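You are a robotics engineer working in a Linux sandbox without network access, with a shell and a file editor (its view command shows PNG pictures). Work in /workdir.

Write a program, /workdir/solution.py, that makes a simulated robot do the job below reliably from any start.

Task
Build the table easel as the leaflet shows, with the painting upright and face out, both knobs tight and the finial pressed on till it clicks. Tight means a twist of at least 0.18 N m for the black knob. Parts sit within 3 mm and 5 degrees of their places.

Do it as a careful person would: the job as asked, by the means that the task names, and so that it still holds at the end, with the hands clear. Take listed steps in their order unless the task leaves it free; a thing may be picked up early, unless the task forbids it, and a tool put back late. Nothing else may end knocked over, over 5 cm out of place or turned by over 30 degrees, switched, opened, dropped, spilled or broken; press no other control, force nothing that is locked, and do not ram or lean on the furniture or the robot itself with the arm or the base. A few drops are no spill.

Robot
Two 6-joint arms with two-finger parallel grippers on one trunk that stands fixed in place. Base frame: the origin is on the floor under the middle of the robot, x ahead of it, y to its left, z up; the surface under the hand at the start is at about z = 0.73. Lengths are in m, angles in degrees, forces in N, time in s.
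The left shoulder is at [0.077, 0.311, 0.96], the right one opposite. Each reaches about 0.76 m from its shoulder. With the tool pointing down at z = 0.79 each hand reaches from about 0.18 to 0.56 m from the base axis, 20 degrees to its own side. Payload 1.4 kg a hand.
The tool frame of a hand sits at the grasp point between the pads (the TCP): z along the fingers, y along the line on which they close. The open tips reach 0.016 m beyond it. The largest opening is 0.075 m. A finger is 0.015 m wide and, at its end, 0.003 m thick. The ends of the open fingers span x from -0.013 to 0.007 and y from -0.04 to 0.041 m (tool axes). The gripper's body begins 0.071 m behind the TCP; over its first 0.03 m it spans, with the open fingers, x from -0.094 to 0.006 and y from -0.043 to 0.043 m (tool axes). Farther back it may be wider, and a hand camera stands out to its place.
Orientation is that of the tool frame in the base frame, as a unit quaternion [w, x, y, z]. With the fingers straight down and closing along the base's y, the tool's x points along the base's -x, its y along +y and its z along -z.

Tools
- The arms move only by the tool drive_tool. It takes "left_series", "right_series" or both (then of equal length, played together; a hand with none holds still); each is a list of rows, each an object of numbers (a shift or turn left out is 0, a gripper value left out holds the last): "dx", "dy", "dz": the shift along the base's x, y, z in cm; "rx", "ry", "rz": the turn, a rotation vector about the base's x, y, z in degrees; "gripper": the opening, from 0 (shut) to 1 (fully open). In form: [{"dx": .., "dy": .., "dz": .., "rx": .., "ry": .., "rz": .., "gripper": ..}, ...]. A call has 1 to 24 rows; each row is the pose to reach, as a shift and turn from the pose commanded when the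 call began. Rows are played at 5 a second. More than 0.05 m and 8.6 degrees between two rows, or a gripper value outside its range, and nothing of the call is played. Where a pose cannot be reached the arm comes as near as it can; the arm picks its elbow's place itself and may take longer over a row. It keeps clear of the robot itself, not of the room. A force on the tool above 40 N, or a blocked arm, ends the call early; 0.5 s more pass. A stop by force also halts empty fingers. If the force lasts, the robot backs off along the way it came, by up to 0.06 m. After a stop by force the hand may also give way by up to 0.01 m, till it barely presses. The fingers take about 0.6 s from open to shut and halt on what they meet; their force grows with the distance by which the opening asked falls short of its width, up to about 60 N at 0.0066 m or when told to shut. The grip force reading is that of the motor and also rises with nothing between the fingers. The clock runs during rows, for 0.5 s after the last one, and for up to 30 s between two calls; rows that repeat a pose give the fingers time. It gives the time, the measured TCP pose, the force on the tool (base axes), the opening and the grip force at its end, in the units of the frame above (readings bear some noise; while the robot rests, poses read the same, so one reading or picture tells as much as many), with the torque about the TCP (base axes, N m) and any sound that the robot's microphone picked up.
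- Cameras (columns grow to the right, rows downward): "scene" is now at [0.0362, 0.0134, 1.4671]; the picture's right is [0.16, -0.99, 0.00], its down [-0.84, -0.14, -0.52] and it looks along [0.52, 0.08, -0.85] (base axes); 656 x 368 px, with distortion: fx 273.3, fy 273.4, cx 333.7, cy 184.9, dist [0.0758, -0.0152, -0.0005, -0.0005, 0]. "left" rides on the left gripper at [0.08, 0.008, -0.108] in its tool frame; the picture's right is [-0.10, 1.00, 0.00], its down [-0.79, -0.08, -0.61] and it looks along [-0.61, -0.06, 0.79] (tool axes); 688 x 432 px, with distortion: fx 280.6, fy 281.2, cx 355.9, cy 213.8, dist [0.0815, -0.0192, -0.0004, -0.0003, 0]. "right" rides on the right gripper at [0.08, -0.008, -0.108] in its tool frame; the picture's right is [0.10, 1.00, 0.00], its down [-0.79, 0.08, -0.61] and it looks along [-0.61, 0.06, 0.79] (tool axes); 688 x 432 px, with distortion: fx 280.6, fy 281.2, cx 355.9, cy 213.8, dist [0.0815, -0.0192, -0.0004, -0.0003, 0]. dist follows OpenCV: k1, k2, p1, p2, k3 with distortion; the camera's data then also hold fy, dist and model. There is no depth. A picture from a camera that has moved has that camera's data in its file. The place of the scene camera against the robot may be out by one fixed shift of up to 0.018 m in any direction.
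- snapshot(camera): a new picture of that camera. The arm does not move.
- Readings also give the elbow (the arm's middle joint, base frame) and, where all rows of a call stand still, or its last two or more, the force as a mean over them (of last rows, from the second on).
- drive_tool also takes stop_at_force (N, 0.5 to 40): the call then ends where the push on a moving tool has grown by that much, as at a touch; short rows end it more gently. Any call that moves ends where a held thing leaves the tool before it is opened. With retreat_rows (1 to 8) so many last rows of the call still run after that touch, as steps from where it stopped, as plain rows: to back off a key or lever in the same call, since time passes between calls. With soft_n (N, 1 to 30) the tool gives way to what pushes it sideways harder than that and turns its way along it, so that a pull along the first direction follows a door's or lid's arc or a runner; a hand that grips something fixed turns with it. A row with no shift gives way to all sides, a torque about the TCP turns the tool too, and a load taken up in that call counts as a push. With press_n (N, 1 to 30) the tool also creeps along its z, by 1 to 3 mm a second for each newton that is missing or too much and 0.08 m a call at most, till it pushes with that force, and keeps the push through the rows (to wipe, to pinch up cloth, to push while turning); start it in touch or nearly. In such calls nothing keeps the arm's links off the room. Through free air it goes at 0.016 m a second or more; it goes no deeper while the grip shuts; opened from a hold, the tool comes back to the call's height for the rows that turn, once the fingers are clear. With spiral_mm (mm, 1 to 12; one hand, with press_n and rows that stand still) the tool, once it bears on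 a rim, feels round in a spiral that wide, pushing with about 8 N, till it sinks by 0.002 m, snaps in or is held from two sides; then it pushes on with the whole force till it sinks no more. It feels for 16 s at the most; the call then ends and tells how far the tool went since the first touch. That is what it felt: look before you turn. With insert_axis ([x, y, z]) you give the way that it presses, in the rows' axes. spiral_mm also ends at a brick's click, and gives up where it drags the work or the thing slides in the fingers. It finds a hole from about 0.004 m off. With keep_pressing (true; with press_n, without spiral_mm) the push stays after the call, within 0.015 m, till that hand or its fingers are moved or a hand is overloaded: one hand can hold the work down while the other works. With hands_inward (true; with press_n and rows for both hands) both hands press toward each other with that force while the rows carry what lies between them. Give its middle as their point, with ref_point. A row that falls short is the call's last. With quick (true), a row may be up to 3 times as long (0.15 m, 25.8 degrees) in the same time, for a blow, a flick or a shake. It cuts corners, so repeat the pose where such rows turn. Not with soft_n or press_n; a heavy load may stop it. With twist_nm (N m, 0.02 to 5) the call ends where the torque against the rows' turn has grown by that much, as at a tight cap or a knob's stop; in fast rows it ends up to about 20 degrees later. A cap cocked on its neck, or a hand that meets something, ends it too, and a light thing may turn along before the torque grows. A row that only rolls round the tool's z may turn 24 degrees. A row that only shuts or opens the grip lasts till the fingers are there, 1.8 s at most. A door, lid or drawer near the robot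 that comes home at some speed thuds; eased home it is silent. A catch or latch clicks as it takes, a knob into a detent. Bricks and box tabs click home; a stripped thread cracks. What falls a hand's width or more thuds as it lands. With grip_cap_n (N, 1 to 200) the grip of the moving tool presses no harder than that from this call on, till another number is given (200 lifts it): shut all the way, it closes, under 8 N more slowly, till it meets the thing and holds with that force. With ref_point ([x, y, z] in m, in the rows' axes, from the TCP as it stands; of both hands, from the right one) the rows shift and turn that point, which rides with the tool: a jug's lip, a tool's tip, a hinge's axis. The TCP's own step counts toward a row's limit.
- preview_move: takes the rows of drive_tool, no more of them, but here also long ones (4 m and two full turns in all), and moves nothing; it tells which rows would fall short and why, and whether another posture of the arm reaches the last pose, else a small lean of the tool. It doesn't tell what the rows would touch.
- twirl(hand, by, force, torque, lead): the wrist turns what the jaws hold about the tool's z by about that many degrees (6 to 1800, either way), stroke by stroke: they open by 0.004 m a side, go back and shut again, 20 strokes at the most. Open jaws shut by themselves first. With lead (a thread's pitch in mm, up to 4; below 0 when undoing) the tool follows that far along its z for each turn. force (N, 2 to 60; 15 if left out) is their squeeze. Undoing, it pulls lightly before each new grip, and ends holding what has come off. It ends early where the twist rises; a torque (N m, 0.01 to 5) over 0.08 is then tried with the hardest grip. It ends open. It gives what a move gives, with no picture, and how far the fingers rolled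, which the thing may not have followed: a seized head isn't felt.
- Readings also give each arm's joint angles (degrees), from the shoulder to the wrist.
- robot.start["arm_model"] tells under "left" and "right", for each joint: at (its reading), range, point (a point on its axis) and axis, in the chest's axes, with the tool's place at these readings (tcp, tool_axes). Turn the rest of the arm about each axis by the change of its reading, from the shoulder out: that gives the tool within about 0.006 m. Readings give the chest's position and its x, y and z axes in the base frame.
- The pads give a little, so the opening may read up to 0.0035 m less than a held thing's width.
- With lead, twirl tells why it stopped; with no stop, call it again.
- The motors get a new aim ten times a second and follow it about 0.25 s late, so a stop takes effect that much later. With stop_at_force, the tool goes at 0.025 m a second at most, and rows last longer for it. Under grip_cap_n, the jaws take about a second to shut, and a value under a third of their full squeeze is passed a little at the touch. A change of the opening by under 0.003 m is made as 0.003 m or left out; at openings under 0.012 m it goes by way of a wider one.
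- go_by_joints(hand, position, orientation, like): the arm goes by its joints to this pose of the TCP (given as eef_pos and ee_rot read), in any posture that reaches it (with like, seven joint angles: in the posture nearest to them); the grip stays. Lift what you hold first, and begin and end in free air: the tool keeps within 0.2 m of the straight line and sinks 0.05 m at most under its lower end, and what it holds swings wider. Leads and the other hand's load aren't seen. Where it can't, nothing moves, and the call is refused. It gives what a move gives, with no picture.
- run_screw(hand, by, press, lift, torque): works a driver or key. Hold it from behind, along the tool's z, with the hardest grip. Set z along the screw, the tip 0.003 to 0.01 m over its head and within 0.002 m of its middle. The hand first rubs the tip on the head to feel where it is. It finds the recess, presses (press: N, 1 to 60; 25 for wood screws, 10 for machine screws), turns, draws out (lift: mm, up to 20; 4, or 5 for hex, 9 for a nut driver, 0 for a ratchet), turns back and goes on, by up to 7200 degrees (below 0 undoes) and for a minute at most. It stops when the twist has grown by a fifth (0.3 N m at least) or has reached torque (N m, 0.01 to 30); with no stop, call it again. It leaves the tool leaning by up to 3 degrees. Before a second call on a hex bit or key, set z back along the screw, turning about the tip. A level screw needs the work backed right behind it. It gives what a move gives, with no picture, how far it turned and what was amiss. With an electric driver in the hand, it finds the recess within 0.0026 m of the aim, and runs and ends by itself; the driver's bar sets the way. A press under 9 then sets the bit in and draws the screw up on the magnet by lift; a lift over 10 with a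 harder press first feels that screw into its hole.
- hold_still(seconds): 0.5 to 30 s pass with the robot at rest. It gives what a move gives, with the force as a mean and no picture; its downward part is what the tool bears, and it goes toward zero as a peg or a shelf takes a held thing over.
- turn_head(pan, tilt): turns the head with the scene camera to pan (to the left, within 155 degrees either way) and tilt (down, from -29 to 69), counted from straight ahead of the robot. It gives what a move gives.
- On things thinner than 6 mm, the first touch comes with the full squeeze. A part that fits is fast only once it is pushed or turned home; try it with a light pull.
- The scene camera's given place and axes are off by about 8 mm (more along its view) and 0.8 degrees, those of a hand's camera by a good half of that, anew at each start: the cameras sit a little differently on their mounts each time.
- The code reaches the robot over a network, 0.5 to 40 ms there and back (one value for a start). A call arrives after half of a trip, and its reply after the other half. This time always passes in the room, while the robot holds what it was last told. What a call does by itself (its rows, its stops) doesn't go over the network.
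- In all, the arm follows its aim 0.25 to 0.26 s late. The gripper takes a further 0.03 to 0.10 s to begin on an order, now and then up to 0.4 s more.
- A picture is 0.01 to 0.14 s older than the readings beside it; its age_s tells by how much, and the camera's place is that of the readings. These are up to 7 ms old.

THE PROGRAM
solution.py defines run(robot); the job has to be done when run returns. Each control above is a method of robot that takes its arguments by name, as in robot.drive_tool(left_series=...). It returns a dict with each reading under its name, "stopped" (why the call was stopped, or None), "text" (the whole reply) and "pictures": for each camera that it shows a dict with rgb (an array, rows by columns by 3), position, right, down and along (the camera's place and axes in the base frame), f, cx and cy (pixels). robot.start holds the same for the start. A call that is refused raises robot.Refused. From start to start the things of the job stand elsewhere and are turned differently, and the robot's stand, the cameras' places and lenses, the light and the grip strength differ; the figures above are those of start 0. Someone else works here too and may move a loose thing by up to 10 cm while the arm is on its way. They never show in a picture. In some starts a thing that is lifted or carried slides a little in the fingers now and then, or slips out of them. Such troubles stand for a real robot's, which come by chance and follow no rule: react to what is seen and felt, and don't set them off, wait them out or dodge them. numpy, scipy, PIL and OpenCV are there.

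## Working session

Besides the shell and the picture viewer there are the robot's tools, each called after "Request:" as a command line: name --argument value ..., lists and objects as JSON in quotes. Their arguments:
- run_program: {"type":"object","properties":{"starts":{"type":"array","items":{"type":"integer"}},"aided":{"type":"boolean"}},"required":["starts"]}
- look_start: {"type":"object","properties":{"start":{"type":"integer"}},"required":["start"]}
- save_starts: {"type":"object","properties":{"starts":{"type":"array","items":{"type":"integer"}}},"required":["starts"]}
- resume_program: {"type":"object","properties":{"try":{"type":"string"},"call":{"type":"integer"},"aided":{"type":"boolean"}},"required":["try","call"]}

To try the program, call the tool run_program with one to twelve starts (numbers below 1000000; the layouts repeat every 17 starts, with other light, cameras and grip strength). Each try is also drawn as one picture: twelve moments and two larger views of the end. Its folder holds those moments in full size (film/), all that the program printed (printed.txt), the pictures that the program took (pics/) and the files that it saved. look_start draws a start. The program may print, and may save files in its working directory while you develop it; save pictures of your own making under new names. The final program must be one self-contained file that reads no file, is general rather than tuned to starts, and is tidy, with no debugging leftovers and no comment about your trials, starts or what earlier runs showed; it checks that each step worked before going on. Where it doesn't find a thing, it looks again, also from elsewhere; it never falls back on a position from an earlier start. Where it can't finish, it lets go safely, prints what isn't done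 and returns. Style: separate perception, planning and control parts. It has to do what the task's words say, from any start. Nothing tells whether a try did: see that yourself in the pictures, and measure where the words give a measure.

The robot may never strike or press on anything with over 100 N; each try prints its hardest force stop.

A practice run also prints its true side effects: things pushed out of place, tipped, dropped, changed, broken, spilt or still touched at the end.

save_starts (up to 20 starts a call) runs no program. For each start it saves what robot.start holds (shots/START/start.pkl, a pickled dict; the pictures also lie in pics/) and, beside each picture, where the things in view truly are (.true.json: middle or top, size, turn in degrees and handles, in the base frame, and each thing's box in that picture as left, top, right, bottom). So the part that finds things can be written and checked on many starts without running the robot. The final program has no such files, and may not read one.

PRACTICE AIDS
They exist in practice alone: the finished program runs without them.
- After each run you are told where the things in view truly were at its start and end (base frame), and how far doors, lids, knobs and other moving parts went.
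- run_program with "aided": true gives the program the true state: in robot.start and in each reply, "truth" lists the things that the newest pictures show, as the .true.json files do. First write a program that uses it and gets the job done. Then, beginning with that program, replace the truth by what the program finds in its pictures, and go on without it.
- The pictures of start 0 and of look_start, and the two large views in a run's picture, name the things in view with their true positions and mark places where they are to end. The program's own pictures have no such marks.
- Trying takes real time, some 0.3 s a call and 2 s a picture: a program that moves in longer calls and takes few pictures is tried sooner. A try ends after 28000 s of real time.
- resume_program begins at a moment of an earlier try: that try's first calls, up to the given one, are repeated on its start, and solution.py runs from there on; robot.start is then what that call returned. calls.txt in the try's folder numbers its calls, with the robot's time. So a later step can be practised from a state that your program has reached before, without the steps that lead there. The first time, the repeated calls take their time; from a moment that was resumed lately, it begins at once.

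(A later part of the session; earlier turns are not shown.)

```bash
cd /workdir/dev; cat src/a_geometry.py src/b_shapes.py src/c1_parts.py
```

```text
import functools
import itertools
import math
from dataclasses import dataclass, field

import cv2
import numpy as np
from scipy.linalg import block_diag
from scipy.sparse.csgraph import dijkstra
from scipy.spatial import ConvexHull, cKDTree
from scipy.spatial.transform import Rotation

# ======================================================================
# Geometry: poses are 4 x 4 matrices, lengths in m, angles in radians
# ======================================================================

MM = 0.001
DEG = math.pi / 180
X, Y, Z = np.eye(3)


def unit(v):
    v = np.asarray(v, float)
    return v / np.maximum(np.linalg.norm(v, axis=-1, keepdims=True), 1e-12)


def pose(R=None, p=(0, 0, 0)):
    T = np.eye(4)
    if R is not None:
        T[:3, :3] = R
    T[:3, 3] = p
    return T


def shift(x=0.0, y=0.0, z=0.0):
    return pose(None, (x, y, z))


def turn(rotvec):
    return pose(cv2.Rodrigues(np.asarray(rotvec, float))[0])


def turn_x(a):
    c, s = math.cos(a), math.sin(a)
    return np.array([[1, 0, 0, 0], [0, c, -s, 0], [0, s, c, 0], [0, 0, 0, 1]])


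def turn_y(a):
    c, s = math.cos(a), math.sin(a)
    return np.array([[c, 0, s, 0], [0, 1, 0, 0], [-s, 0, c, 0], [0, 0, 0, 1]])


def turn_z(a):
    c, s = math.cos(a), math.sin(a)
    return np.array([[c, -s, 0, 0], [s, c, 0, 0], [0, 0, 1, 0], [0, 0, 0, 1]])


def inverse(T):
    return np.linalg.inv(T)


def apply(T, points):
    return np.asarray(points, float) @ T[:3, :3].T + T[:3, 3]


def transform_each(T, points):
    return np.einsum("nij,nj->ni", T[:, :3, :3], points) + T[:, :3, 3]


def rotvec(T):
    return Rotation.from_matrix(T[:3, :3]).as_rotvec()


def nudge(delta):
    """The pose of a small step: three shifts, then a rotation vector."""
    T = turn(delta[3:6])
    T[:3, 3] = delta[:3]
    return T


def step_between(A, B):
    """The step, in A's own axes, that leads from pose A to pose B."""
    D = inverse(A) @ B
    return np.r_[D[:3, 3], rotvec(D)]


def blend(A, B, t):
    return A @ nudge(step_between(A, B) * t)


def skew(v):
    return np.array([[0, -v[2], v[1]], [v[2], 0, -v[0]], [-v[1], v[0], 0]])


def adjoint(T):
    """Maps a step in T's own axes to the same motion in the outer axes."""
    R = T[:3, :3]
    A = np.zeros((6, 6))
    A[:3, :3] = A[3:, 3:] = R
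    A[:3, 3:] = skew(T[:3, 3]) @ R
    return A


def frame(z, x_hint, p=(0, 0, 0)):
    """The pose (or poses) with this z axis whose x axis is nearest to x_hint."""
    z = unit(z)
    y = unit(np.cross(z, x_hint))
    T = np.zeros(y.shape[:-1] + (4, 4)) + np.eye(4)
    T[..., :3, 0], T[..., :3, 1], T[..., :3, 2], T[..., :3, 3] = np.cross(y, z), y, z, p
    return T


def angle_between(a, b):
    return math.acos(min(1.0, max(-1.0, float(unit(a) @ unit(b)))))


def heading(T):
    return math.atan2(T[1, 0], T[0, 0])


def wrap(a):
    return (a + math.pi) % (2 * math.pi) - math.pi


def from_quaternion(q, p):
    return pose(Rotation.from_quat([q[1], q[2], q[3], q[0]]).as_matrix(), p)


# ======================================================================
# Shapes: the edges that a camera sees, and the convex solids that hide them
# ======================================================================

COLOURS = ("beech", "birch", "walnut", "brass", "black", "canvas", "sky", "field", "table", "other")


def rectangle(width, depth, z, x=0.0, y=0.0):
    return np.array([[x + i * width / 2, y + j * depth / 2, z]
                     for i, j in ((1, -1), (1, 1), (-1, 1), (-1, -1))]) * MM


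def circle(diameter, z, x=0.0, y=0.0, sides=24):
    a = np.arange(sides) * 2 * math.pi / sides
    r = diameter / 2 * (1 + (math.pi / sides) ** 2 / 3)
    return np.c_[x + r * np.cos(a), y + r * np.sin(a), np.full(sides, z)] * MM


def hull_planes(points):
    planes = ConvexHull(points).equations
    return planes[np.unique(planes.round(5), axis=0, return_index=True)[1]]


@dataclass(eq=False)
class Solid:
    """A convex piece: its corners, the planes that bound it, and those of its holes."""
    corners: np.ndarray
    planes: np.ndarray
    holes: list


class Shape:
    """A part's model. Its pieces are given as stacks of rings, in mm."""

    def __init__(self):
        self.start, self.end = np.zeros((0, 3)), np.zeros((0, 3))
        self.face_a, self.face_b = np.zeros((0, 3)), np.zeros((0, 3))
        self.sharp, self.line = np.zeros(0, bool), np.zeros(0, int)
        self.trust = np.zeros(0)
        self.solids = []
        self.corners, self.middle, self.radius = np.zeros((0, 3)), np.zeros(3), 0.0
        self.skin, self.skin_normal, self.skin_colour = np.zeros((0, 3)), np.zeros((0, 3)), np.zeros(0, int)

    def _edges(self, start, end, face_a, face_b, sharp, trust, one_line):
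        n = len(start)
        first = self.line.max() + 1 if len(self.line) else 0
        self.start, self.end = np.r_[self.start, start], np.r_[self.end, end]
        self.face_a = np.r_[self.face_a, np.broadcast_to(face_a, (n, 3))]
        self.face_b = np.r_[self.face_b, np.broadcast_to(face_b, (n, 3))]
        self.sharp = np.r_[self.sharp, np.broadcast_to(sharp, n)]
        self.trust = np.r_[self.trust, np.broadcast_to(trust, n)]
        self.line = np.r_[self.line, first + (np.arange(n) * 4 // n if one_line else np.arange(n))]

    @staticmethod
    def _sides(lower, upper):
        return unit(np.cross(np.roll(lower + upper, -1, 0) - lower - upper, upper - lower))

    def _cover(self, points, colour, count=360):
        """Strews points of one colour evenly over a convex piece."""
        hull = ConvexHull(points)
        a, b, c = points[hull.simplices].transpose(1, 0, 2)
        area = np.cumsum(np.linalg.norm(np.cross(b - a, c - a), axis=1))
        k = np.arange(count)
        facet = np.searchsorted(area, (k + 0.5) / count * area[-1])
        u, v = np.sqrt(k * 0.7549 % 1)[:, None], (k * 0.5698 % 1)[:, None]
        self.skin = np.r_[self.skin, (1 - u) * a[facet] + u * (1 - v) * b[facet] + u * v * c[facet]]
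        self.skin_normal = np.r_[self.skin_normal, hull.equations[facet, :3]]
        self.skin_colour = np.r_[self.skin_colour, np.full(count, COLOURS.index(colour))]

    def paint(self, colour, low, high):
        """Gives the skin within a box (mm) another colour, or none."""
        inside = np.all((self.skin >= np.multiply(low, MM)) & (self.skin <= np.multiply(high, MM)), axis=1)
        self.skin_colour[inside] = COLOURS.index(colour) if colour else -1
        return self

    def body(self, rings, colour=None, at=np.eye(4), ends=(1, 1), trust=1.0):
        """A convex piece; `ends` tells how far to trust its two end rims."""
        rings = [apply(at, r) for r in rings]
        is_round = len(rings[0]) > 4
        sides = [self._sides(a, b) for a, b in zip(rings, rings[1:])]
        for a, b, n in zip(rings, rings[1:], sides):
            self._edges(a, b, np.roll(n, 1, 0), n, not is_round, trust, is_round)
        faces = [-at[:3, 2]] + sides + [at[:3, 2]]
        rims = [ends[0]] + [1] * (len(rings) - 2) + [ends[1]]
        for ring, a, b, rim in zip(rings, faces, faces[1:], rims):
            if np.any(rim):
                crease = np.sum(a * b * np.ones_like(ring), axis=1) < math.cos(50 * DEG)
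                self._edges(ring, np.roll(ring, -1, 0), a, b, crease, np.multiply(rim, trust), is_round)
        points = np.concatenate([r[::2] if is_round else r for r in rings])
        self.solids.append(Solid(points, hull_planes(points), []))
        self.corners = np.r_[self.corners, points]
        self.middle = (self.corners.min(0) + self.corners.max(0)) / 2
        self.radius = np.linalg.norm(self.corners - self.middle, axis=1).max()
        if colour:
            self._cover(points, colour)
        return self

    def hole(self, lower, upper, at=np.eye(4), open_ends=(True, True)):
        """A hole through the last piece."""
        lower, upper = apply(at, lower), apply(at, upper)
        wall = -self._sides(lower, upper)
        for ring, out, is_open in zip((lower, upper), (-at[:3, 2], at[:3, 2]), open_ends):
            if is_open:
                self._edges(ring, np.roll(ring, -1, 0), wall, out, True, 1.0, len(ring) > 4)
        every = 2 if len(lower) > 4 else 1
        planes = hull_planes(np.r_[lower[::every], upper[::every]])
        self.solids[-1].holes.append(planes)
        self.skin_colour[np.all(self.skin @ planes[:, :3].T + planes[:, 3] < MM, axis=1)] = -1
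        return self

    def mark(self, ring, trust=1.0):
        """A flat outline on an upward face."""
        self._edges(ring, np.roll(ring, -1, 0), Z, Z, True, trust, False)
        return self

    def block(self, width, depth, z0, z1, x=0.0, y=0.0, **options):
        return self.body([rectangle(width, depth, z, x, y) for z in (z0, z1)], **options)

    def lathe(self, profile, **options):
        return self.body([circle(d, z) for z, d in profile], **options)

    def slot(self, width, depth, z0, z1, x=0.0, **options):
        return self.hole(rectangle(width, depth, z0, x), rectangle(width, depth, z1, x), **options)

    def bore(self, diameter, z0, z1, x=0.0, **options):
        return self.hole(circle(diameter, z0, x), circle(diameter, z1, x), **options)

    def balls(self):
        """Balls (x, y, z, radius) that roughly fill the shape."""
        balls = []
        for solid in self.solids:
            low, high = solid.corners.min(0), solid.corners.max(0)
            radius = (high - low).min() / 2
            counts = np.ceil((high - low - 2 * radius) / max(1.5 * radius, 12 * MM) - 1e-6).astype(int) + 1
            axes = [np.linspace(a + radius, b - radius, n) for a, b, n in zip(low, high, counts)]
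            balls += [(*centre, radius) for centre in itertools.product(*axes)]
        return np.array(balls)

    def hides(self, eye, points):
        """Which of the points (own axes) lie behind this shape, seen from the eye."""
        rays = points - eye
        reach = np.linalg.norm(rays, axis=1)
        hidden = np.zeros(len(points), bool)

        def span(planes, rays, enter, leave):
            slope = rays @ planes[:, :3].T
            slope[np.abs(slope) < 1e-12] = 1e-12
            t = -(planes[:, :3] @ eye + planes[:, 3]) / slope
            return (np.maximum(enter, np.where(slope < 0, t, -np.inf).max(1)),
                    np.minimum(leave, np.where(slope > 0, t, np.inf).min(1)))

        for solid in self.solids:
            enter, leave = span(solid.planes, rays, 0.0, 1.0)
            inside = leave - enter
            hit = np.flatnonzero(inside > 0)
            for hole in solid.holes if len(hit) else ():
                a, b = span(hole, rays[hit], enter[hit], leave[hit])
                inside[hit] -= np.maximum(b - a, 0)
            hidden |= inside * reach > 0.6 * MM
        return hidden


# ======================================================================
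# The easel's parts: their shapes, how they rest, and where to grip them
# ======================================================================

TABLE_Z = 0.73
PITCH = 66
# The frame of the easel in that of its base: on top of the beam, z along the bars, -y to the front.
EASEL = shift(0, 7.4 * MM, 47.3 * MM) @ turn_x(-10 * DEG)


def at_mm(x=0.0, y=0.0, z=0.0):
    return shift(x * MM, y * MM, z * MM)


@dataclass(eq=False)
class Kind:
    """What is known of one kind of part.

    It may be put down in the first `steady` ones of its `rests`. Each grip is (middle in mm, closing axis, width in mm, cost).
    """
    name: str
    shape: Shape
    rests: list = field(default_factory=lambda: [np.eye(4)])
    twins: list = field(default_factory=lambda: [np.eye(4)])
    is_round: bool = False
    grips: list = field(default_factory=list)
    mass: float = 0.0
    steady: int = 1
    squeeze: float = 0.02

    def __post_init__(self):
        self.balls = self.shape.balls()
        self.rests = [self.set_down(rest) for rest in self.rests]

    @property
    def passable(self):
        """Whether two hands can hold it at once."""
        return self.shape.radius > 18 * MM and self.mass < 0.3

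    def set_down(self, T):
        """That attitude, with the middle over the origin and the lowest point at z = 0."""
        middle = apply(T, self.shape.middle)
        return shift(-middle[0], -middle[1], -apply(T, self.shape.corners)[:, 2].min()) @ T

    def alike(self, step=15 * DEG):
        """The motions that leave the part looking as it did."""
        spins = [turn_z(a) for a in np.arange(0, 2 * math.pi - 1e-6, step)] if self.is_round else [np.eye(4)]
        return np.array([twin @ spin for twin in self.twins for spin in spins])


def make_base():
    shape = Shape().block(200, 170, 0, 13.6, colour="walnut", ends=(0.3, 0.5), trust=0.6)
    shape.mark(rectangle(100.4, 14.3, 13.9, 0, -66)).paint(None, (-53, -76, 10), (53, -56, 15))
    shape.paint("brass", (-48, -72, 10), (48, -60, 15))
    shape.block(188, 42, -42, 0, colour="beech", at=EASEL, ends=(0, 1))
    for x, width in ((-PITCH, 22.4), (0, 26.3), (PITCH, 22.4)):
        shape.slot(width, 16.3, -32, 0, x, at=EASEL, open_ends=(False, True))
    grips = [(apply(EASEL, (x * MM, 0, -13 * MM)) / MM, EASEL[:3, 1], 42, abs(x) / 25) for x in range(-40, 41, 20)]
    return Kind("base", shape, grips=grips, mass=0.45)


def make_bar(name, width, length, tip_diameter, total):
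    shape = Shape().body([rectangle(width - 3, 12.8, 0), rectangle(width, 15.8, 3), rectangle(width, 15.8, length - 6.7),
                          rectangle(width - 6.1, 10, length)], "beech")
    if name == "upright":
        shape.bore(10.3, -7.9, 7.9, at=at_mm(z=54) @ turn_x(90 * DEG))
    shape.lathe([(length, tip_diameter), (total - 1.2, tip_diameter), (total, tip_diameter - 2.4)], ends=(0, 1))
    grips = [((0, 0, z), axis, across, abs(z - 105) / 50)
             for z in range(75, 181, 15) for axis, across in ((X, width), (Y, 16))]
    return Kind(name, shape,
                rests=[turn_x(90 * DEG), turn_y(90 * DEG)], twins=[np.eye(4), turn_z(math.pi)], grips=grips, mass=0.06, steady=2)


def make_peg():
    shape = Shape().lathe([(-24, 6.6), (-22.5, 9.6), (22.5, 9.6), (24, 6.6)], colour="walnut")
    grips = [((0, 0, z), X, 9.7, cost) for z, cost in ((-21, 0.4), (-18, 0), (-14, 0), (0, 0))]
    return Kind("peg", shape, rests=[turn_x(90 * DEG)],
                twins=[np.eye(4), turn_x(math.pi)], is_round=True, grips=grips)


def make_ledge():
    shape = Shape().block(188, 50, 0, 13.8, y=-8, colour="beech", ends=(1, [1, 1, 1, 0]))
    for x, width in ((-PITCH, 23.2), (0, 27.2), (PITCH, 23.2)):
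        shape.slot(width, 17.2, 0, 13.8, x)
    shape.block(188, 6, 13.8, 20.5, y=-30, ends=(0, 1), trust=0.6)
    grips = [((x, -8, 8), Y, 50, abs(x) / 40) for x in range(-60, 61, 20)]
    grips += [((x, -28, 10.3), Z, 20.6, 0.3 + abs(x) / 40) for x in range(-60, 61, 30)]
    grips += [((x, 6, 7), Z, 14, 0.8) for x in (-33, 33)]
    return Kind("ledge", shape,
                rests=[np.eye(4), turn_x(90 * DEG), turn_x(-90 * DEG), turn_x(171 * DEG)], grips=grips, mass=0.08, steady=3)


def make_painting():
    shape = Shape().block(170, 15.7, 0, 110, colour="canvas", ends=(0.3, 1))
    shape.paint(None, (-86, -9, -1), (86, -7.5, 111))
    shape.paint("sky", (-86, -9, 80), (30, -7.5, 108)).paint("field", (-86, -9, 2), (86, -7.5, 32))
    grips = [((x, 0, 99), Y, 16, abs(x) / 50) for x in range(-70, 71, 14)]
    grips += [((x, 0, z), Y, 16, 2.0) for x in (-74, 74) for z in (30, 55, 80)]
    grips += [((x, 0, 11), Y, 16, 2.0) for x in (-40, 0, 40)]
    return Kind("painting", shape,
                rests=[np.eye(4), turn_x(-90 * DEG), turn_x(90 * DEG)], grips=grips, mass=0.06, squeeze=4 * MM)


def make_holder():
    shape = Shape().block(47.8, 49.8, 0, 13.8, y=-8, colour="walnut", ends=([1, 1, 1, 0], 1)).slot(27.2, 17.2, 0, 13.8)
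    shape.block(47.5, 5.8, -5.8, 0, y=-30, ends=(1, 0), trust=0.6)
    grips = [((0, y, 7), X, 48, abs(y + 8) / 30) for y in (-22, -8, 6)]
    grips += [((x, -8, 7), Y, 50, abs(x) / 30) for x in (-12, 0, 12)]
    return Kind("holder", shape,
                rests=[turn_y(math.pi), turn_x(-8 * DEG), turn_x(90 * DEG), turn_y(90 * DEG), turn_y(-90 * DEG)],
                grips=grips, mass=0.02, steady=5)


def make_rail():
    shape = Shape().block(172, 31.9, -6.9, 6.9, colour="beech").slot(27.2, 17.2, -6.9, 6.9)
    shape.bore(7.3, -6.9, 6.9, PITCH).bore(7.3, -6.9, 6.9, -PITCH)
    grips = [((x, 0, 0), Y, 32, x / 40) for x in (0, 20, 40, 60)] + [((x, 0, 0), Z, 14, 1.0) for x in (33,)]
    return Kind("rail", shape, rests=[np.eye(4), turn_x(90 * DEG)],
                twins=[np.eye(4), turn_z(math.pi), turn_x(math.pi), turn_y(math.pi)], grips=grips, mass=0.05)


def make_collar():
    shape = Shape().lathe([(-4.5, 19.9), (4.5, 19.9)], colour="brass").bore(6.7, -4.5, 4.5)
    return Kind("collar", shape, rests=[np.eye(4), turn_x(90 * DEG)],
                twins=[np.eye(4), turn_x(math.pi)], is_round=True,
                grips=[((0, 0, z), X, 20, z / 5) for z in (0, 1.5, 3)] + [((0, 0, 0), Z, 9, 1.0)], mass=0.02)


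def make_knob():
    shape = Shape().lathe([(0, 27.7), (14, 27.7), (15.5, 24.7)], colour="black")
    return Kind("knob", shape, rests=[np.eye(4), turn_x(math.pi), turn_x(90 * DEG)],
                is_round=True, grips=[((0, 0, 8), X, 28, 0), ((0, 0, 8), Z, 16, 1.0)], mass=0.01, steady=2)


def make_finial():
    shape = Shape().lathe([(0, 18), (11.6, 18), (13.9, 13.9)], colour="walnut", ends=(1, 0))
    shape.lathe([(13.9, 13.9), (22, 23.4), (27.2, 23.4), (30.6, 19.7), (36.8, 4.3)], colour="walnut", ends=(0, 1))
    return Kind("finial", shape, rests=[np.eye(4), turn_x(82 * DEG)],
                is_round=True, grips=[((0, 0, 24.5), X, 23.6, 0), ((0, 0, 6), X, 18, 0.2)], mass=0.01)


def make_tray():
    shape = Shape().block(300, 290, 0, 5.9, colour="birch", ends=(0.3, 1))
    for y in (-35, 35):
        shape.block(300, 9.8, 5.9, 14, y=y, ends=(0, 1), trust=0.4)
    return Kind("tray", shape, twins=[np.eye(4), turn_z(math.pi)])


def make_board():
    """The fittings board, with the pegs' cradles at -y and the painting's blocks at +x."""
    shape = Shape().block(280, 290, 0, 5.8, colour="birch", ends=(0.3, 1))
    for x, side in itertools.product((-100, -50), (-7, 7)):
        shape.block(3, 20, 5.8, 19, x + side, -100, trust=0)
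    for y, side in itertools.product((-45, 45), (-12, 12)):
        shape.block(6, 20, 5.8, 34, 100 + side, y, trust=0)
    return Kind("board", shape)


KINDS = {kind.name: kind for kind in (
    make_base(), make_bar("upright", 22, 219, 5.8, 250), make_bar("mast", 26, 241, 8, 252), make_peg(), make_ledge(),
    make_painting(), make_holder(), make_rail(), make_collar(), make_knob(), make_finial(), make_tray(), make_board())}
HOW_MANY = {name: 2 if name in ("upright", "peg", "collar", "knob") else 1 for name in KINDS}
```

```bash
cd /workdir/dev; cat src/c2_robot.py src/c3_steps.py src/d_edges.py
```

```text
# ======================================================================
# The robot's body: kinematics (for one posture or an array of them) and shapes
# ======================================================================

SIDE = {"left": 1.0, "right": -1.0}
HANDS = tuple(SIDE)
OTHER = {"left": "right", "right": "left"}
JOINT_LOW = np.array([-148, -88, 2, -88, 2, -118]) * DEG
JOINT_HIGH = np.array([173, 118, 175, 88, 178, 118]) * DEG
TOOL_OFFSET = np.array([0.044, 0, 0.1663])
FULL_OPENING = 0.075
CAMERA_MOUNT = {
    hand: frame((-0.6093, -0.06 * s, 0.7907), (-0.0972 * s, 0.9952, 0), (0.0797, 0.0082 * s, -0.107))
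    for hand, s in SIDE.items()}


def joint_axes(hand):
    s = SIDE[hand]
    return np.array([-s * Z, Y, Y, Y, -s * X, -s * Z])


def link_frames(hand, q):
    """The poses of the six links and of the tool: ... x 7 x 4 x 4."""
    q = np.asarray(q, float) - (0, 0, 0, 0, math.pi / 2, 0)
    origins = ((0.06, 0.3 * SIDE[hand], 0.96), (0.02, 0, 0), (0, 0, 0.264), (-0.06, 0, 0.245), (0, 0, 0.074), (0, 0, 0))
    frames, T = [], np.eye(4)
    for j, (origin, axis) in enumerate(zip(origins, joint_axes(hand))):
        K = np.zeros((4, 4))
        K[:3, :3] = skew(axis)
        angle = q[..., j, None, None]
        T = T @ (pose(None, origin) + np.sin(angle) * K + (1 - np.cos(angle)) * (K @ K))
        frames.append(T)
    return np.stack(frames + [T @ pose(None, TOOL_OFFSET)], -3)


def tool_at(hand, q):
    return link_frames(hand, q)[..., 6, :, :]


def joints_for(hand, T):
    """The joint angles that put the tool at T; NaN where it is out of reach."""
    s, R = SIDE[hand], T[..., :3, :3]
    wrist = T[..., :3, 3] - R @ TOOL_OFFSET - (0.06, 0.3 * s, 0.96)
    swing = np.arctan2(wrist[..., 1], wrist[..., 0])
    cos, sin = np.cos(swing)[..., None], np.sin(swing)[..., None]
    ahead, aside = cos * R[..., 0, :] + sin * R[..., 1, :], cos * R[..., 1, :] - sin * R[..., 0, :]
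    pitch = (np.arctan2(ahead[..., 2], R[..., 2, 2]) + math.pi / 3) % (2 * math.pi) - math.pi / 3
    r = np.hypot(wrist[..., 0], wrist[..., 1]) - 0.02 - 0.074 * np.sin(pitch)
    z = wrist[..., 2] - 0.074 * np.cos(pitch)
    upper, lower = 0.264, math.hypot(0.06, 0.245)
    c = (r * r + z * z - upper ** 2 - lower ** 2) / (2 * upper * lower)
    bend = np.arccos(np.where(np.abs(c) <= 1, c, np.nan))
    shoulder = np.arctan2(r, z) - np.arctan2(lower * np.sin(bend), upper + lower * c)
    elbow = bend + math.atan2(0.06, 0.245)
    return np.stack([-s * swing, shoulder, elbow, pitch - shoulder - elbow,
                     math.pi / 2 + s * np.arcsin(np.clip(aside[..., 2], -1, 1)),
                     -s * np.arctan2(aside[..., 0], aside[..., 1])], -1)


def joint_room(q):
    """How far the nearest joint is from its limit, a stretched elbow or a folded wrist."""
    low = JOINT_LOW + np.array([0, 0, 26, 0, 8, 0]) * DEG
    high = JOINT_HIGH - np.array([0, 0, 12, 0, 8, 0]) * DEG
    return np.nan_to_num(np.minimum(q - low, high - q).min(-1), nan=-1.0)


def world_axes(hand, frames):
    return np.einsum("...jab,jb->...ja", frames[..., :6, :3, :3], joint_axes(hand))


def jacobian(hand, q):
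    """The tool's step, in its own axes, for a turn of each joint: 6 x 6."""
    frames = link_frames(hand, q)
    axes, R = world_axes(hand, frames), frames[6, :3, :3]
    return np.c_[np.cross(axes, frames[6, :3, 3] - frames[:6, :3, 3]) @ R, axes @ R].T


def gravity_torques(hand, q, load=0.0):
    """The torque that the weight of the arm and its load puts on each joint."""
    frames = link_frames(hand, q)
    axes, torques = world_axes(hand, frames), 0.0
    for link, middle, mass in ((1, (0, 0, 0.132), 1.5), (2, (-0.044, 0, 0.161), 1.46), (3, (0, 0, 0.074), 0.4),
                               (6, (-0.035, 0, -0.1), 0.65), (6, (0, 0, 0.01), load)):
        lever = (frames[..., link, :3, :] @ np.r_[middle, 1])[..., None, :] - frames[..., :6, :3, 3]
        torques = torques - 9.81 * mass * np.cross(axes, lever)[..., 2] * (np.arange(6) <= link)
    return torques


# A finger's cross-sections: z, the span in x, and the span in y from the pad outward (mm).
FINGER = np.array([(-60.5, -80, 7.2, 2.95, 26.6), (-32.5, -49, 6.0, 2.16, 16.45),
                   (-10.5, -29.2, 5.9, 0.72, 7.36), (16.2, -6, 5.9, 0.0, 2.75)])


def make_finger(side):
    rings = [rectangle(x1 - x0, y1 - y0, z, (x0 + x1) / 2, side * (y0 + y1) / 2) for z, x0, x1, y0, y1 in FINGER]
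    shape = Shape()
    for k in range(3):
        shape.body(rings[k:k + 2], ends=(0, int(k == 2)))
    x, _, z = (shape.start + shape.end).T / 2 / MM
    outward = (side * shape.face_a[:, 1] > 0.5) | (side * shape.face_b[:, 1] > 0.5)
    shape.trust[(z < -33) | ((x < -5) & (z < 10) & outward)] = 0
    return shape.block(104, 27, -75, -54, -44, side * 15, trust=0)


FINGER_SHAPES = {side: make_finger(side) for side in (1, -1)}
HAND_SHAPE = Shape().block(106, 90, -92, -63, -44).block(58, 58, -165, -92, -44).block(24, 30, -110, -92, -84)
CAMERA_SHAPE = Shape().block(104, 12, -126, -113, 32).block(34, 32, -132, -102, 86)
LINK_SHAPES = [(4, Shape().block(130, 66, -33, 33, -30)), (3, Shape().block(84, 70, -40, 50, -8)),
               (2, Shape().block(66, 66, 0, 245, -56)), (1, Shape().block(80, 90, -40, 305))]


def finger_balls():
    """Balls (x, y, z, radius) that fill the finger on the +y side, with its pad at y = 0."""
    balls, z = [], 14.8
    while z > -58:
        x0, x1, y0, y1 = (np.interp(z, FINGER[:, 0], FINGER[:, k]) for k in range(1, 5))
        r = (y1 - y0) / 2
        for x in np.linspace(x0 + 1.2 * r, x1 - 0.9 * r, math.ceil((x1 - x0) / max(2 * r, 4.5))):
            balls.append((x, y0 + r, z, r))
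        z -= max(1.5 * r, 4.0)
    balls += [(x, y, -61, 8) for x in (-89, -76, 0) for y in (9, 20)]
    return np.array(balls) * MM


FINGER_BALLS = finger_balls()
# The balls of the hand's body and of the links are a little too large, to keep these well clear.
BODY_BALLS = MM * np.add((0, 0, 0, 3),
    [(x, y, -78, 14) for x in np.linspace(-84, -5, 5) for y in (-31, -10, 10, 31)]
    + [(-84, 0, -98, 14)] + [(-44, 0, z, 29) for z in (-105, -125, -145)]
    + [(x, 0, -119, 8) for x in (-5, 10, 25, 40, 55, 68)] + [(85, y, -115, 15) for y in (-6, 6)])
LINK_BALLS = [(link, MM * np.add((0, 0, 0, 8), balls)) for link, balls in (
    (4, [(0, 0, 0, 38), (-40, 0, 0, 38), (-72, 0, 0, 38)]),
    (3, [(0, 0, 0, 46), (-35, 0, 36, 34)]),
    (2, [(-58, 0, z, 36) for z in (60, 105, 150, 195)]),
    (1, [(0, 0, z, 48) for z in (90, 150, 210)] + [(0, 0, 264, 62)]))]


def hand_balls(*openings):
    """Balls that fill the hand, with the fingers at each of the openings."""
    fingers = [(FINGER_BALLS + (0, opening / 2, 0, 0)) * (1, side, 1, 1) for opening in openings for side in (1, -1)]
    return np.concatenate(fingers + [BODY_BALLS])


def place_balls(T, balls):
    """Balls (m x 4) moved by one pose or many: ... x m x 4."""
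    centres = balls[:, :3] @ np.swapaxes(T[..., :3, :3], -1, -2) + T[..., None, :3, 3]
    return np.concatenate([centres, np.broadcast_to(balls[:, 3:], centres.shape[:-1] + (1,))], -1)


def arm_balls(frames, in_hand):
    return np.concatenate([place_balls(frames[..., 6, :, :], in_hand)]
                          + [place_balls(frames[..., link, :, :], balls) for link, balls in LINK_BALLS], -2)


def hand_shapes(tool, opening):
    """The (shape, pose) pairs of a hand: its two fingers, its body and its camera."""
    fingers = [(FINGER_SHAPES[side], tool @ shift(y=side * opening / 2)) for side in (1, -1)]
    return fingers + [(HAND_SHAPE, tool), (CAMERA_SHAPE, tool)]


def arm_shapes(frames, opening):
    return hand_shapes(frames[6], opening) + [(shape, frames[link]) for link, shape in LINK_SHAPES]


TRUNK = Shape().block(400, 900, 700, 885, -40).block(110, 110, 885, 1400).block(200, 200, 1380, 1560)
# ======================================================================
# The leaflet: which part goes where, in the easel's axes
# ======================================================================

@dataclass(eq=False)
class Step:
    """A part comes from direction `out`; its `tips` meet the `hosts`, and `travel` later it is let go at `release`."""
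    name: str
    kind: Kind
    place: np.ndarray
    hosts: tuple = ()
    travel: float = 0.0
    tips: np.ndarray = None
    out: np.ndarray = None
    release: np.ndarray = None

    def lifted(self, height):
        return shift(*self.out * height) @ (self.place if self.release is None else self.release)


def leaflet():
    steps = [Step("base", KINDS["base"], inverse(EASEL))]

    def add(name, place, hosts, travel, tips=((0, 0, 0),), out=Z):
        steps.append(Step(name, KINDS[name.split()[-1]], place, tuple(hosts), travel * MM, np.multiply(tips, MM), out))
        return steps[-1]

    sides = {"left": -PITCH, "right": PITCH}
    mast = add("mast", at_mm(z=-32), steps[:1], 32)
    uprights = [add(f"{side} upright", at_mm(x, 0, -32), steps[:1], 32) for side, x in sides.items()]
    for (side, x), upright in zip(sides.items(), uprights):
        add(f"{side} peg", at_mm(x, 0, 22) @ turn_x(-90 * DEG), [upright], 32, [(0, 0, 24)], -Y)
    ledge = add("ledge", at_mm(z=27), uprights, 193, [(x, 0, 0) for x in sides.values()])
    painting = add("painting", at_mm(0, -16, 41), [ledge], 7, [(-85, -8, 0), (85, -8, 0)])
    painting.release = at_mm(0, -25, 41) @ turn_x(10 * DEG) @ at_mm(0, 8, 0)
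    add("holder", at_mm(z=151), [mast], 69)
    add("rail", at_mm(z=194), uprights, 31, [(x, 0, -7) for x in sides.values()])
    for (side, x), upright in zip(sides.items(), uprights):
        add(f"{side} collar", at_mm(x, 0, 205.5), [upright], 17, [(0, 0, -4.5)])
    for (side, x), upright in zip(sides.items(), uprights):
        add(f"{side} knob", at_mm(x, 0, 210), [upright], 8)
    add("finial", at_mm(z=209), [mast], 11)
    return steps


STEPS = leaflet()
# ======================================================================
# Perception, part 1: pictures, and where a model's edges lie in them
# ======================================================================

class Lens:
    """How a camera maps points, given in its own axes, to pixels."""

    def __init__(self, data):
        self.height, self.width = np.shape(data["rgb"])[:2]
        self.focal = np.array([data["f"], data.get("fy", data["f"])], float)
        self.centre = np.array([data["cx"], data["cy"]], float)
        self.dist = np.array(data.get("dist", np.zeros(5)), float)

    def project(self, points):
        depth = np.maximum(points[..., 2], 1e-3)
        x, y = points[..., 0] / depth, points[..., 1] / depth
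        k1, k2, p1, p2 = self.dist[:4]
        r2 = np.minimum(x * x + y * y, 3.0)
        gain = 1 + r2 * (k1 + k2 * r2)
        u = x * gain + 2 * p1 * x * y + p2 * (r2 + 2 * x * x)
        v = y * gain + 2 * p2 * x * y + p1 * (r2 + 2 * y * y)
        return np.stack([u, v], -1) * self.focal + self.centre

    def pixel_slopes(self, points):
        """How the pixels of the points change as the points move: n x 2 x 3."""
        here = self.project(points)
        return np.stack([(self.project(points + 1e-6 * e) - here) / 1e-6 for e in np.eye(3)], -1)

    def rays(self, pixels):
        lens = np.array([[self.focal[0], 0, self.centre[0]], [0, self.focal[1], self.centre[1]], [0, 0, 1]])
        flat = cv2.undistortPoints(np.asarray(pixels, float).reshape(-1, 1, 2), lens, self.dist)[:, 0]
        return unit(np.c_[flat, np.ones(len(flat))])

    def inside(self, pixels, margin=4):
        return ((pixels[..., 0] > margin) & (pixels[..., 0] < self.width - 1 - margin)
                & (pixels[..., 1] > margin) & (pixels[..., 1] < self.height - 1 - margin))


class Picture(Lens):
    def __init__(self, data):
        super().__init__(data)
        self.rgb = np.asarray(data["rgb"])
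        axes = Rotation.from_matrix(np.c_[data["right"], data["down"], data["along"]])
        self.stated_pose = pose(axes.as_matrix(), data["position"])
        self.white = np.ones(3)
        self.blocked = np.zeros((self.height, self.width), bool)
        self._evidence = {}

    @staticmethod
    def read(image, pixels):
        """The image's values at an n x m x 2 array of pixel positions."""
        pixels = pixels.astype(np.float32)
        return cv2.remap(image, pixels[..., 0], pixels[..., 1], cv2.INTER_LINEAR,
                         borderMode=cv2.BORDER_REPLICATE)

    def slopes(self):
        """Relative changes of brightness and hue per pixel, along columns and rows."""
        light = cv2.GaussianBlur((self.rgb.astype(np.float32) / 255) ** EDGE_GAMMA, (0, 0), 0.6)
        colour = cv2.transform(light, np.array([[0.33, 0.5, 0.17], [0.9, -0.9, 0], [0.3, 0.3, -0.6]]))
        level = cv2.GaussianBlur(colour[..., 0], (0, 0), 4.0)[..., None] + 0.2 ** EDGE_GAMMA
        return [cv2.Scharr(colour, cv2.CV_32F, *d) / (32 * EDGE_GAMMA * level) for d in ((1, 0), (0, 1))]

    def edge_maps(self):
        """For each of some directions, how clearly (0 to 1) an edge with that normal crosses each pixel."""
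        dx, dy = self.slopes
        xx, xy, yy = (cv2.GaussianBlur(np.einsum("ijk,ijk->ij", a, b), (0, 0), 0.7) for a, b in ((dx, dx), (dx, dy), (dy, dy)))
        maps = []
        for k in range(DIRECTIONS):
            c, s = math.cos(k * math.pi / DIRECTIONS), math.sin(k * math.pi / DIRECTIONS)
            across = np.maximum(c * c * xx + 2 * c * s * xy + s * s * yy, 0)
            strength = np.maximum(np.sqrt(across) - 1.3 * np.sqrt(np.maximum(xx + yy - across, 0)), 0)
            maps.append(strength / (strength + 0.04))
        return maps

    def evidence(self, slack):
        """The edge maps, spread by `slack` pixels, and under them the colour maps: one array."""
        if slack not in self._evidence:
            size = 2 * slack + 1
            edges = [cv2.blur(cv2.dilate(m, np.ones((size, size))), (size, size)) if slack else m for m in self.edge_maps]
            maps = np.array(edges + [cv2.blur(m, (size, size)) for m in self.colour_maps])
            maps[:, [0, -1]] = maps[:, :, [0, -1]] = UNSEEN_EVIDENCE
            maps[:, self.blocked] = UNSEEN_EVIDENCE
            self._evidence[slack] = maps
        return self._evidence[slack]

    def score(self, pixels, layer, weight, slack):
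        """The weighted evidence at each of k guesses for the pixels of n samples (k x n x 2)."""
        column = np.clip(pixels[..., 0] + 0.5, 0, self.width - 1).astype(np.int32)
        row = np.clip(pixels[..., 1] + 0.5, 0, self.height - 1).astype(np.int32)
        return self.evidence(slack).ravel().take((layer * self.height + row) * self.width + column) @ weight

    def colour_agreement(self, skin):
        column, row = np.clip(skin.pixel.round().astype(int), 0, (self.width - 1, self.height - 1)).T
        return self.colour_maps[skin.colour, row, column]

    def silhouette(self, placed):
        """The pixels that some (shape, pose) pairs cover."""
        mask = np.zeros((self.height, self.width), np.uint8)
        for shape, T in placed:
            for solid in shape.solids:
                corners = apply(T, solid.corners)
                ahead = corners[corners[:, 2] > 0.02]
                between = (ahead[:, None] + np.linspace(0, 1, 7)[:, None, None, None] * (corners - ahead[:, None])).reshape(-1, 3)
                pixels = self.project(between[between[:, 2] > 0.02])
                if len(pixels):
                    cv2.fillConvexPoly(mask, cv2.convexHull(pixels.round().astype(np.int32)), 1)
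        return mask

    def block(self, placed):
        self.blocked = cv2.dilate(self.silhouette(placed), np.ones((5, 5))) > 0
        self._evidence = {}

    def colour_maps(self):
        return colour_maps(self.rgb, self.white)


EDGE_GAMMA = 1.5
PROFILE_STEP = 0.5
DIRECTIONS = 8
UNSEEN_EVIDENCE = 0.2


def direction_of(normal):
    return np.round(np.arctan2(normal[..., 1], normal[..., 0]) / math.pi * DIRECTIONS).astype(int) % DIRECTIONS


class Samples:
    """Points on the edges or the skin of some shapes, as parallel arrays."""

    def __init__(self, **columns):
        self.__dict__.update(columns)

    def __len__(self):
        return len(self.owner)

    def pick(self, which):
        return Samples(**{k: v[which] for k, v in self.__dict__.items()})


def outline(picture, shape, T, spacing):
    """Points along those edges of a shape (at T in the camera's axes) that face the camera."""
    eye = inverse(T)[:3, 3]
    view = unit(eye - (shape.start + shape.end) / 2)
    facing_a, facing_b = np.sum(shape.face_a * view, 1), np.sum(shape.face_b * view, 1)
    contour = (facing_a > 0) != (facing_b > 0)
    edges = np.flatnonzero((contour | (shape.sharp & (facing_a > 0))) & (shape.trust > 0))
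    a, b = apply(T, shape.start[edges]), apply(T, shape.end[edges])
    length = np.linalg.norm(np.cross(unit(a), unit(b)), axis=1) * picture.focal[0]
    count = np.floor(length / spacing + (edges * 0.618) % 1).astype(int)
    edge = np.repeat(edges, count)
    along = (np.arange(len(edge)) - np.repeat(np.cumsum(count) - count, count) + 0.5) / np.repeat(count, count)
    run = shape.end[edge] - shape.start[edge]
    local = shape.start[edge] + run * along[:, None]
    point = apply(T, local)
    pixel = picture.project(point)
    tangent = unit(picture.project(point + unit(run) @ T[:3, :3].T * 1e-4) - pixel)
    away = np.where((facing_a[edge] < facing_b[edge])[:, None], shape.face_a[edge], shape.face_b[edge])
    samples = Samples(edge=edge, along=along, local=local, point=point, pixel=pixel,
                          normal=np.c_[tangent[:, 1], -tangent[:, 0]], contour=contour[edge],
                          far_face=away @ T[:3, :3].T, line=shape.line[edge], trust=shape.trust[edge],
                          owner=np.zeros(len(edge), int))
    return samples.pick((point[:, 2] > 0.02) & picture.inside(pixel))


def skin_spots(picture, shape, T, most=70):
    """Points of known colour on those faces of a shape that face the camera."""
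    point = apply(T, shape.skin)
    pixel = picture.project(point)
    facing = -np.sum(unit(point) * (shape.skin_normal @ T[:3, :3].T), 1)
    good = np.flatnonzero((facing > 0.25 + 0.5 * (np.arange(len(point)) * 0.382 % 1)) & (shape.skin_colour >= 0)
                          & (point[:, 2] > 0.02) & picture.inside(pixel))
    good = good[::max(1, math.ceil(len(good) / most))]
    return Samples(local=shape.skin[good], point=point[good], pixel=pixel[good], colour=shape.skin_colour[good],
                   normal=np.tile([0.6, 0.8], (len(good), 1)), owner=np.zeros(len(good), int))


def unhidden(picture, placed, wanted, sampler):
    """The samples of the wanted ones among the placed (shape, pose in camera axes) pairs that nothing hides."""
    parts = [sampler(picture, *placed[index]) for index in wanted]
    samples = Samples(**{k: np.concatenate([p.__dict__[k] for p in parts]) for k in parts[0].__dict__})
    samples.owner = np.repeat(wanted, [len(p) for p in parts])
    seen = np.ones(len(samples), bool)
    rays = unit(samples.point)
    reach = np.linalg.norm(samples.point, axis=1)
    aside = np.c_[samples.normal, np.zeros(len(samples))] * (2.5 * samples.point[:, 2:] / picture.focal[0])
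    for index, (shape, T) in enumerate(placed):
        middle = apply(T, shape.middle)
        ahead = np.clip(rays @ middle, 0, reach)
        near = seen & (np.linalg.norm(rays * ahead[:, None] - middle, axis=1) < shape.radius + 0.004)
        if not near.any():
            continue
        back = inverse(T)
        own, other = np.flatnonzero(near & (samples.owner == index)), np.flatnonzero(near & (samples.owner != index))
        nearer = (1 - 0.002 / reach[other])[:, None]
        probes = [apply(back, (samples.point[other] + side * aside[other]) * nearer) for side in (-1, 1)]
        hidden = shape.hides(back[:3, 3], np.concatenate([samples.local[own]] + probes))
        seen[np.r_[own, other, other][hidden]] = False
    return samples.pick(seen)


def visible_edges(picture, placed, wanted, up, spacing=4.0):
    samples = unhidden(picture, placed, wanted, functools.partial(outline, spacing=spacing))
    samples.trust = samples.trust * np.where(samples.contour & (samples.far_face @ up < -0.8), 0.45, 1.0)
    samples.line = samples.line + 1000 * samples.owner
    return thin_out_crowded(samples, spacing)


def visible_skin(picture, placed, wanted, edges):
    samples = unhidden(picture, placed, wanted, skin_spots)
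    if len(samples) and len(edges):
        samples = samples.pick(cKDTree(edges.pixel).query(samples.pixel)[0] > 1.6)
    return samples


def thin_out_crowded(samples, spacing):
    """Edges that run side by side blur into one: drop inner ones, trust contours less."""
    pairs = cKDTree(samples.pixel).query_pairs(math.hypot(3.0, spacing * 0.6), output_type="ndarray")
    i, j = pairs.T
    gap = np.abs(np.sum((samples.pixel[i] - samples.pixel[j]) * samples.normal[i], 1))
    parallel = np.abs(np.sum(samples.normal[i] * samples.normal[j], 1)) > 0.94
    crowded = np.zeros(len(samples), bool)
    crowded[pairs[parallel & (gap < 3.0) & (gap > 0.5) & (samples.line[i] != samples.line[j])]] = True
    samples.trust = samples.trust * np.where(crowded, 0.5, 1.0)
    return samples.pick(~crowded | samples.contour)


def nearest_edges(picture, samples, scale):
    """Per sample the picture's best edge within about `scale` pixels along the normal: its offset and quality (0 to 1)."""
    offsets = np.arange(-2 * scale - 1, 2 * scale + 1.01, PROFILE_STEP)
    if not len(samples):
        return np.zeros(0), np.zeros(0)
    normal = samples.normal[:, None]
    tangent = normal[..., ::-1] * (-1, 1)
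    middle = samples.pixel[:, None] + offsets[:, None] * normal
    dx, dy = (sum(picture.read(slope, middle + k * tangent) for k in (-1.3, 0, 1.3)) / 3 for slope in picture.slopes)
    across = np.linalg.norm(dx * normal[..., :1] + dy * normal[..., 1:], axis=2)
    lengthwise = np.linalg.norm(dx * tangent[..., :1] + dy * tangent[..., 1:], axis=2)
    strength = np.maximum(across - 0.7 * lengthwise, 0) * picture.inside(middle, 1)
    left, mid, right = strength[:, :-2], strength[:, 1:-1], strength[:, 2:]
    fine = 0.5 * (left - right) / np.minimum(left - 2 * mid + right, -1e-9)
    where = offsets[1:-1] + np.clip(fine, -0.5, 0.5) * PROFILE_STEP
    crest = np.where((mid > left) & (mid >= right), mid, 0.0)
    quality = crest ** 2 / (crest ** 2 + 0.015 ** 2)
    best = np.arange(len(samples)), (quality * np.sqrt(crest) * np.exp(-0.5 * (where / scale) ** 2)).argmax(1)
    return where[best], quality[best]
```

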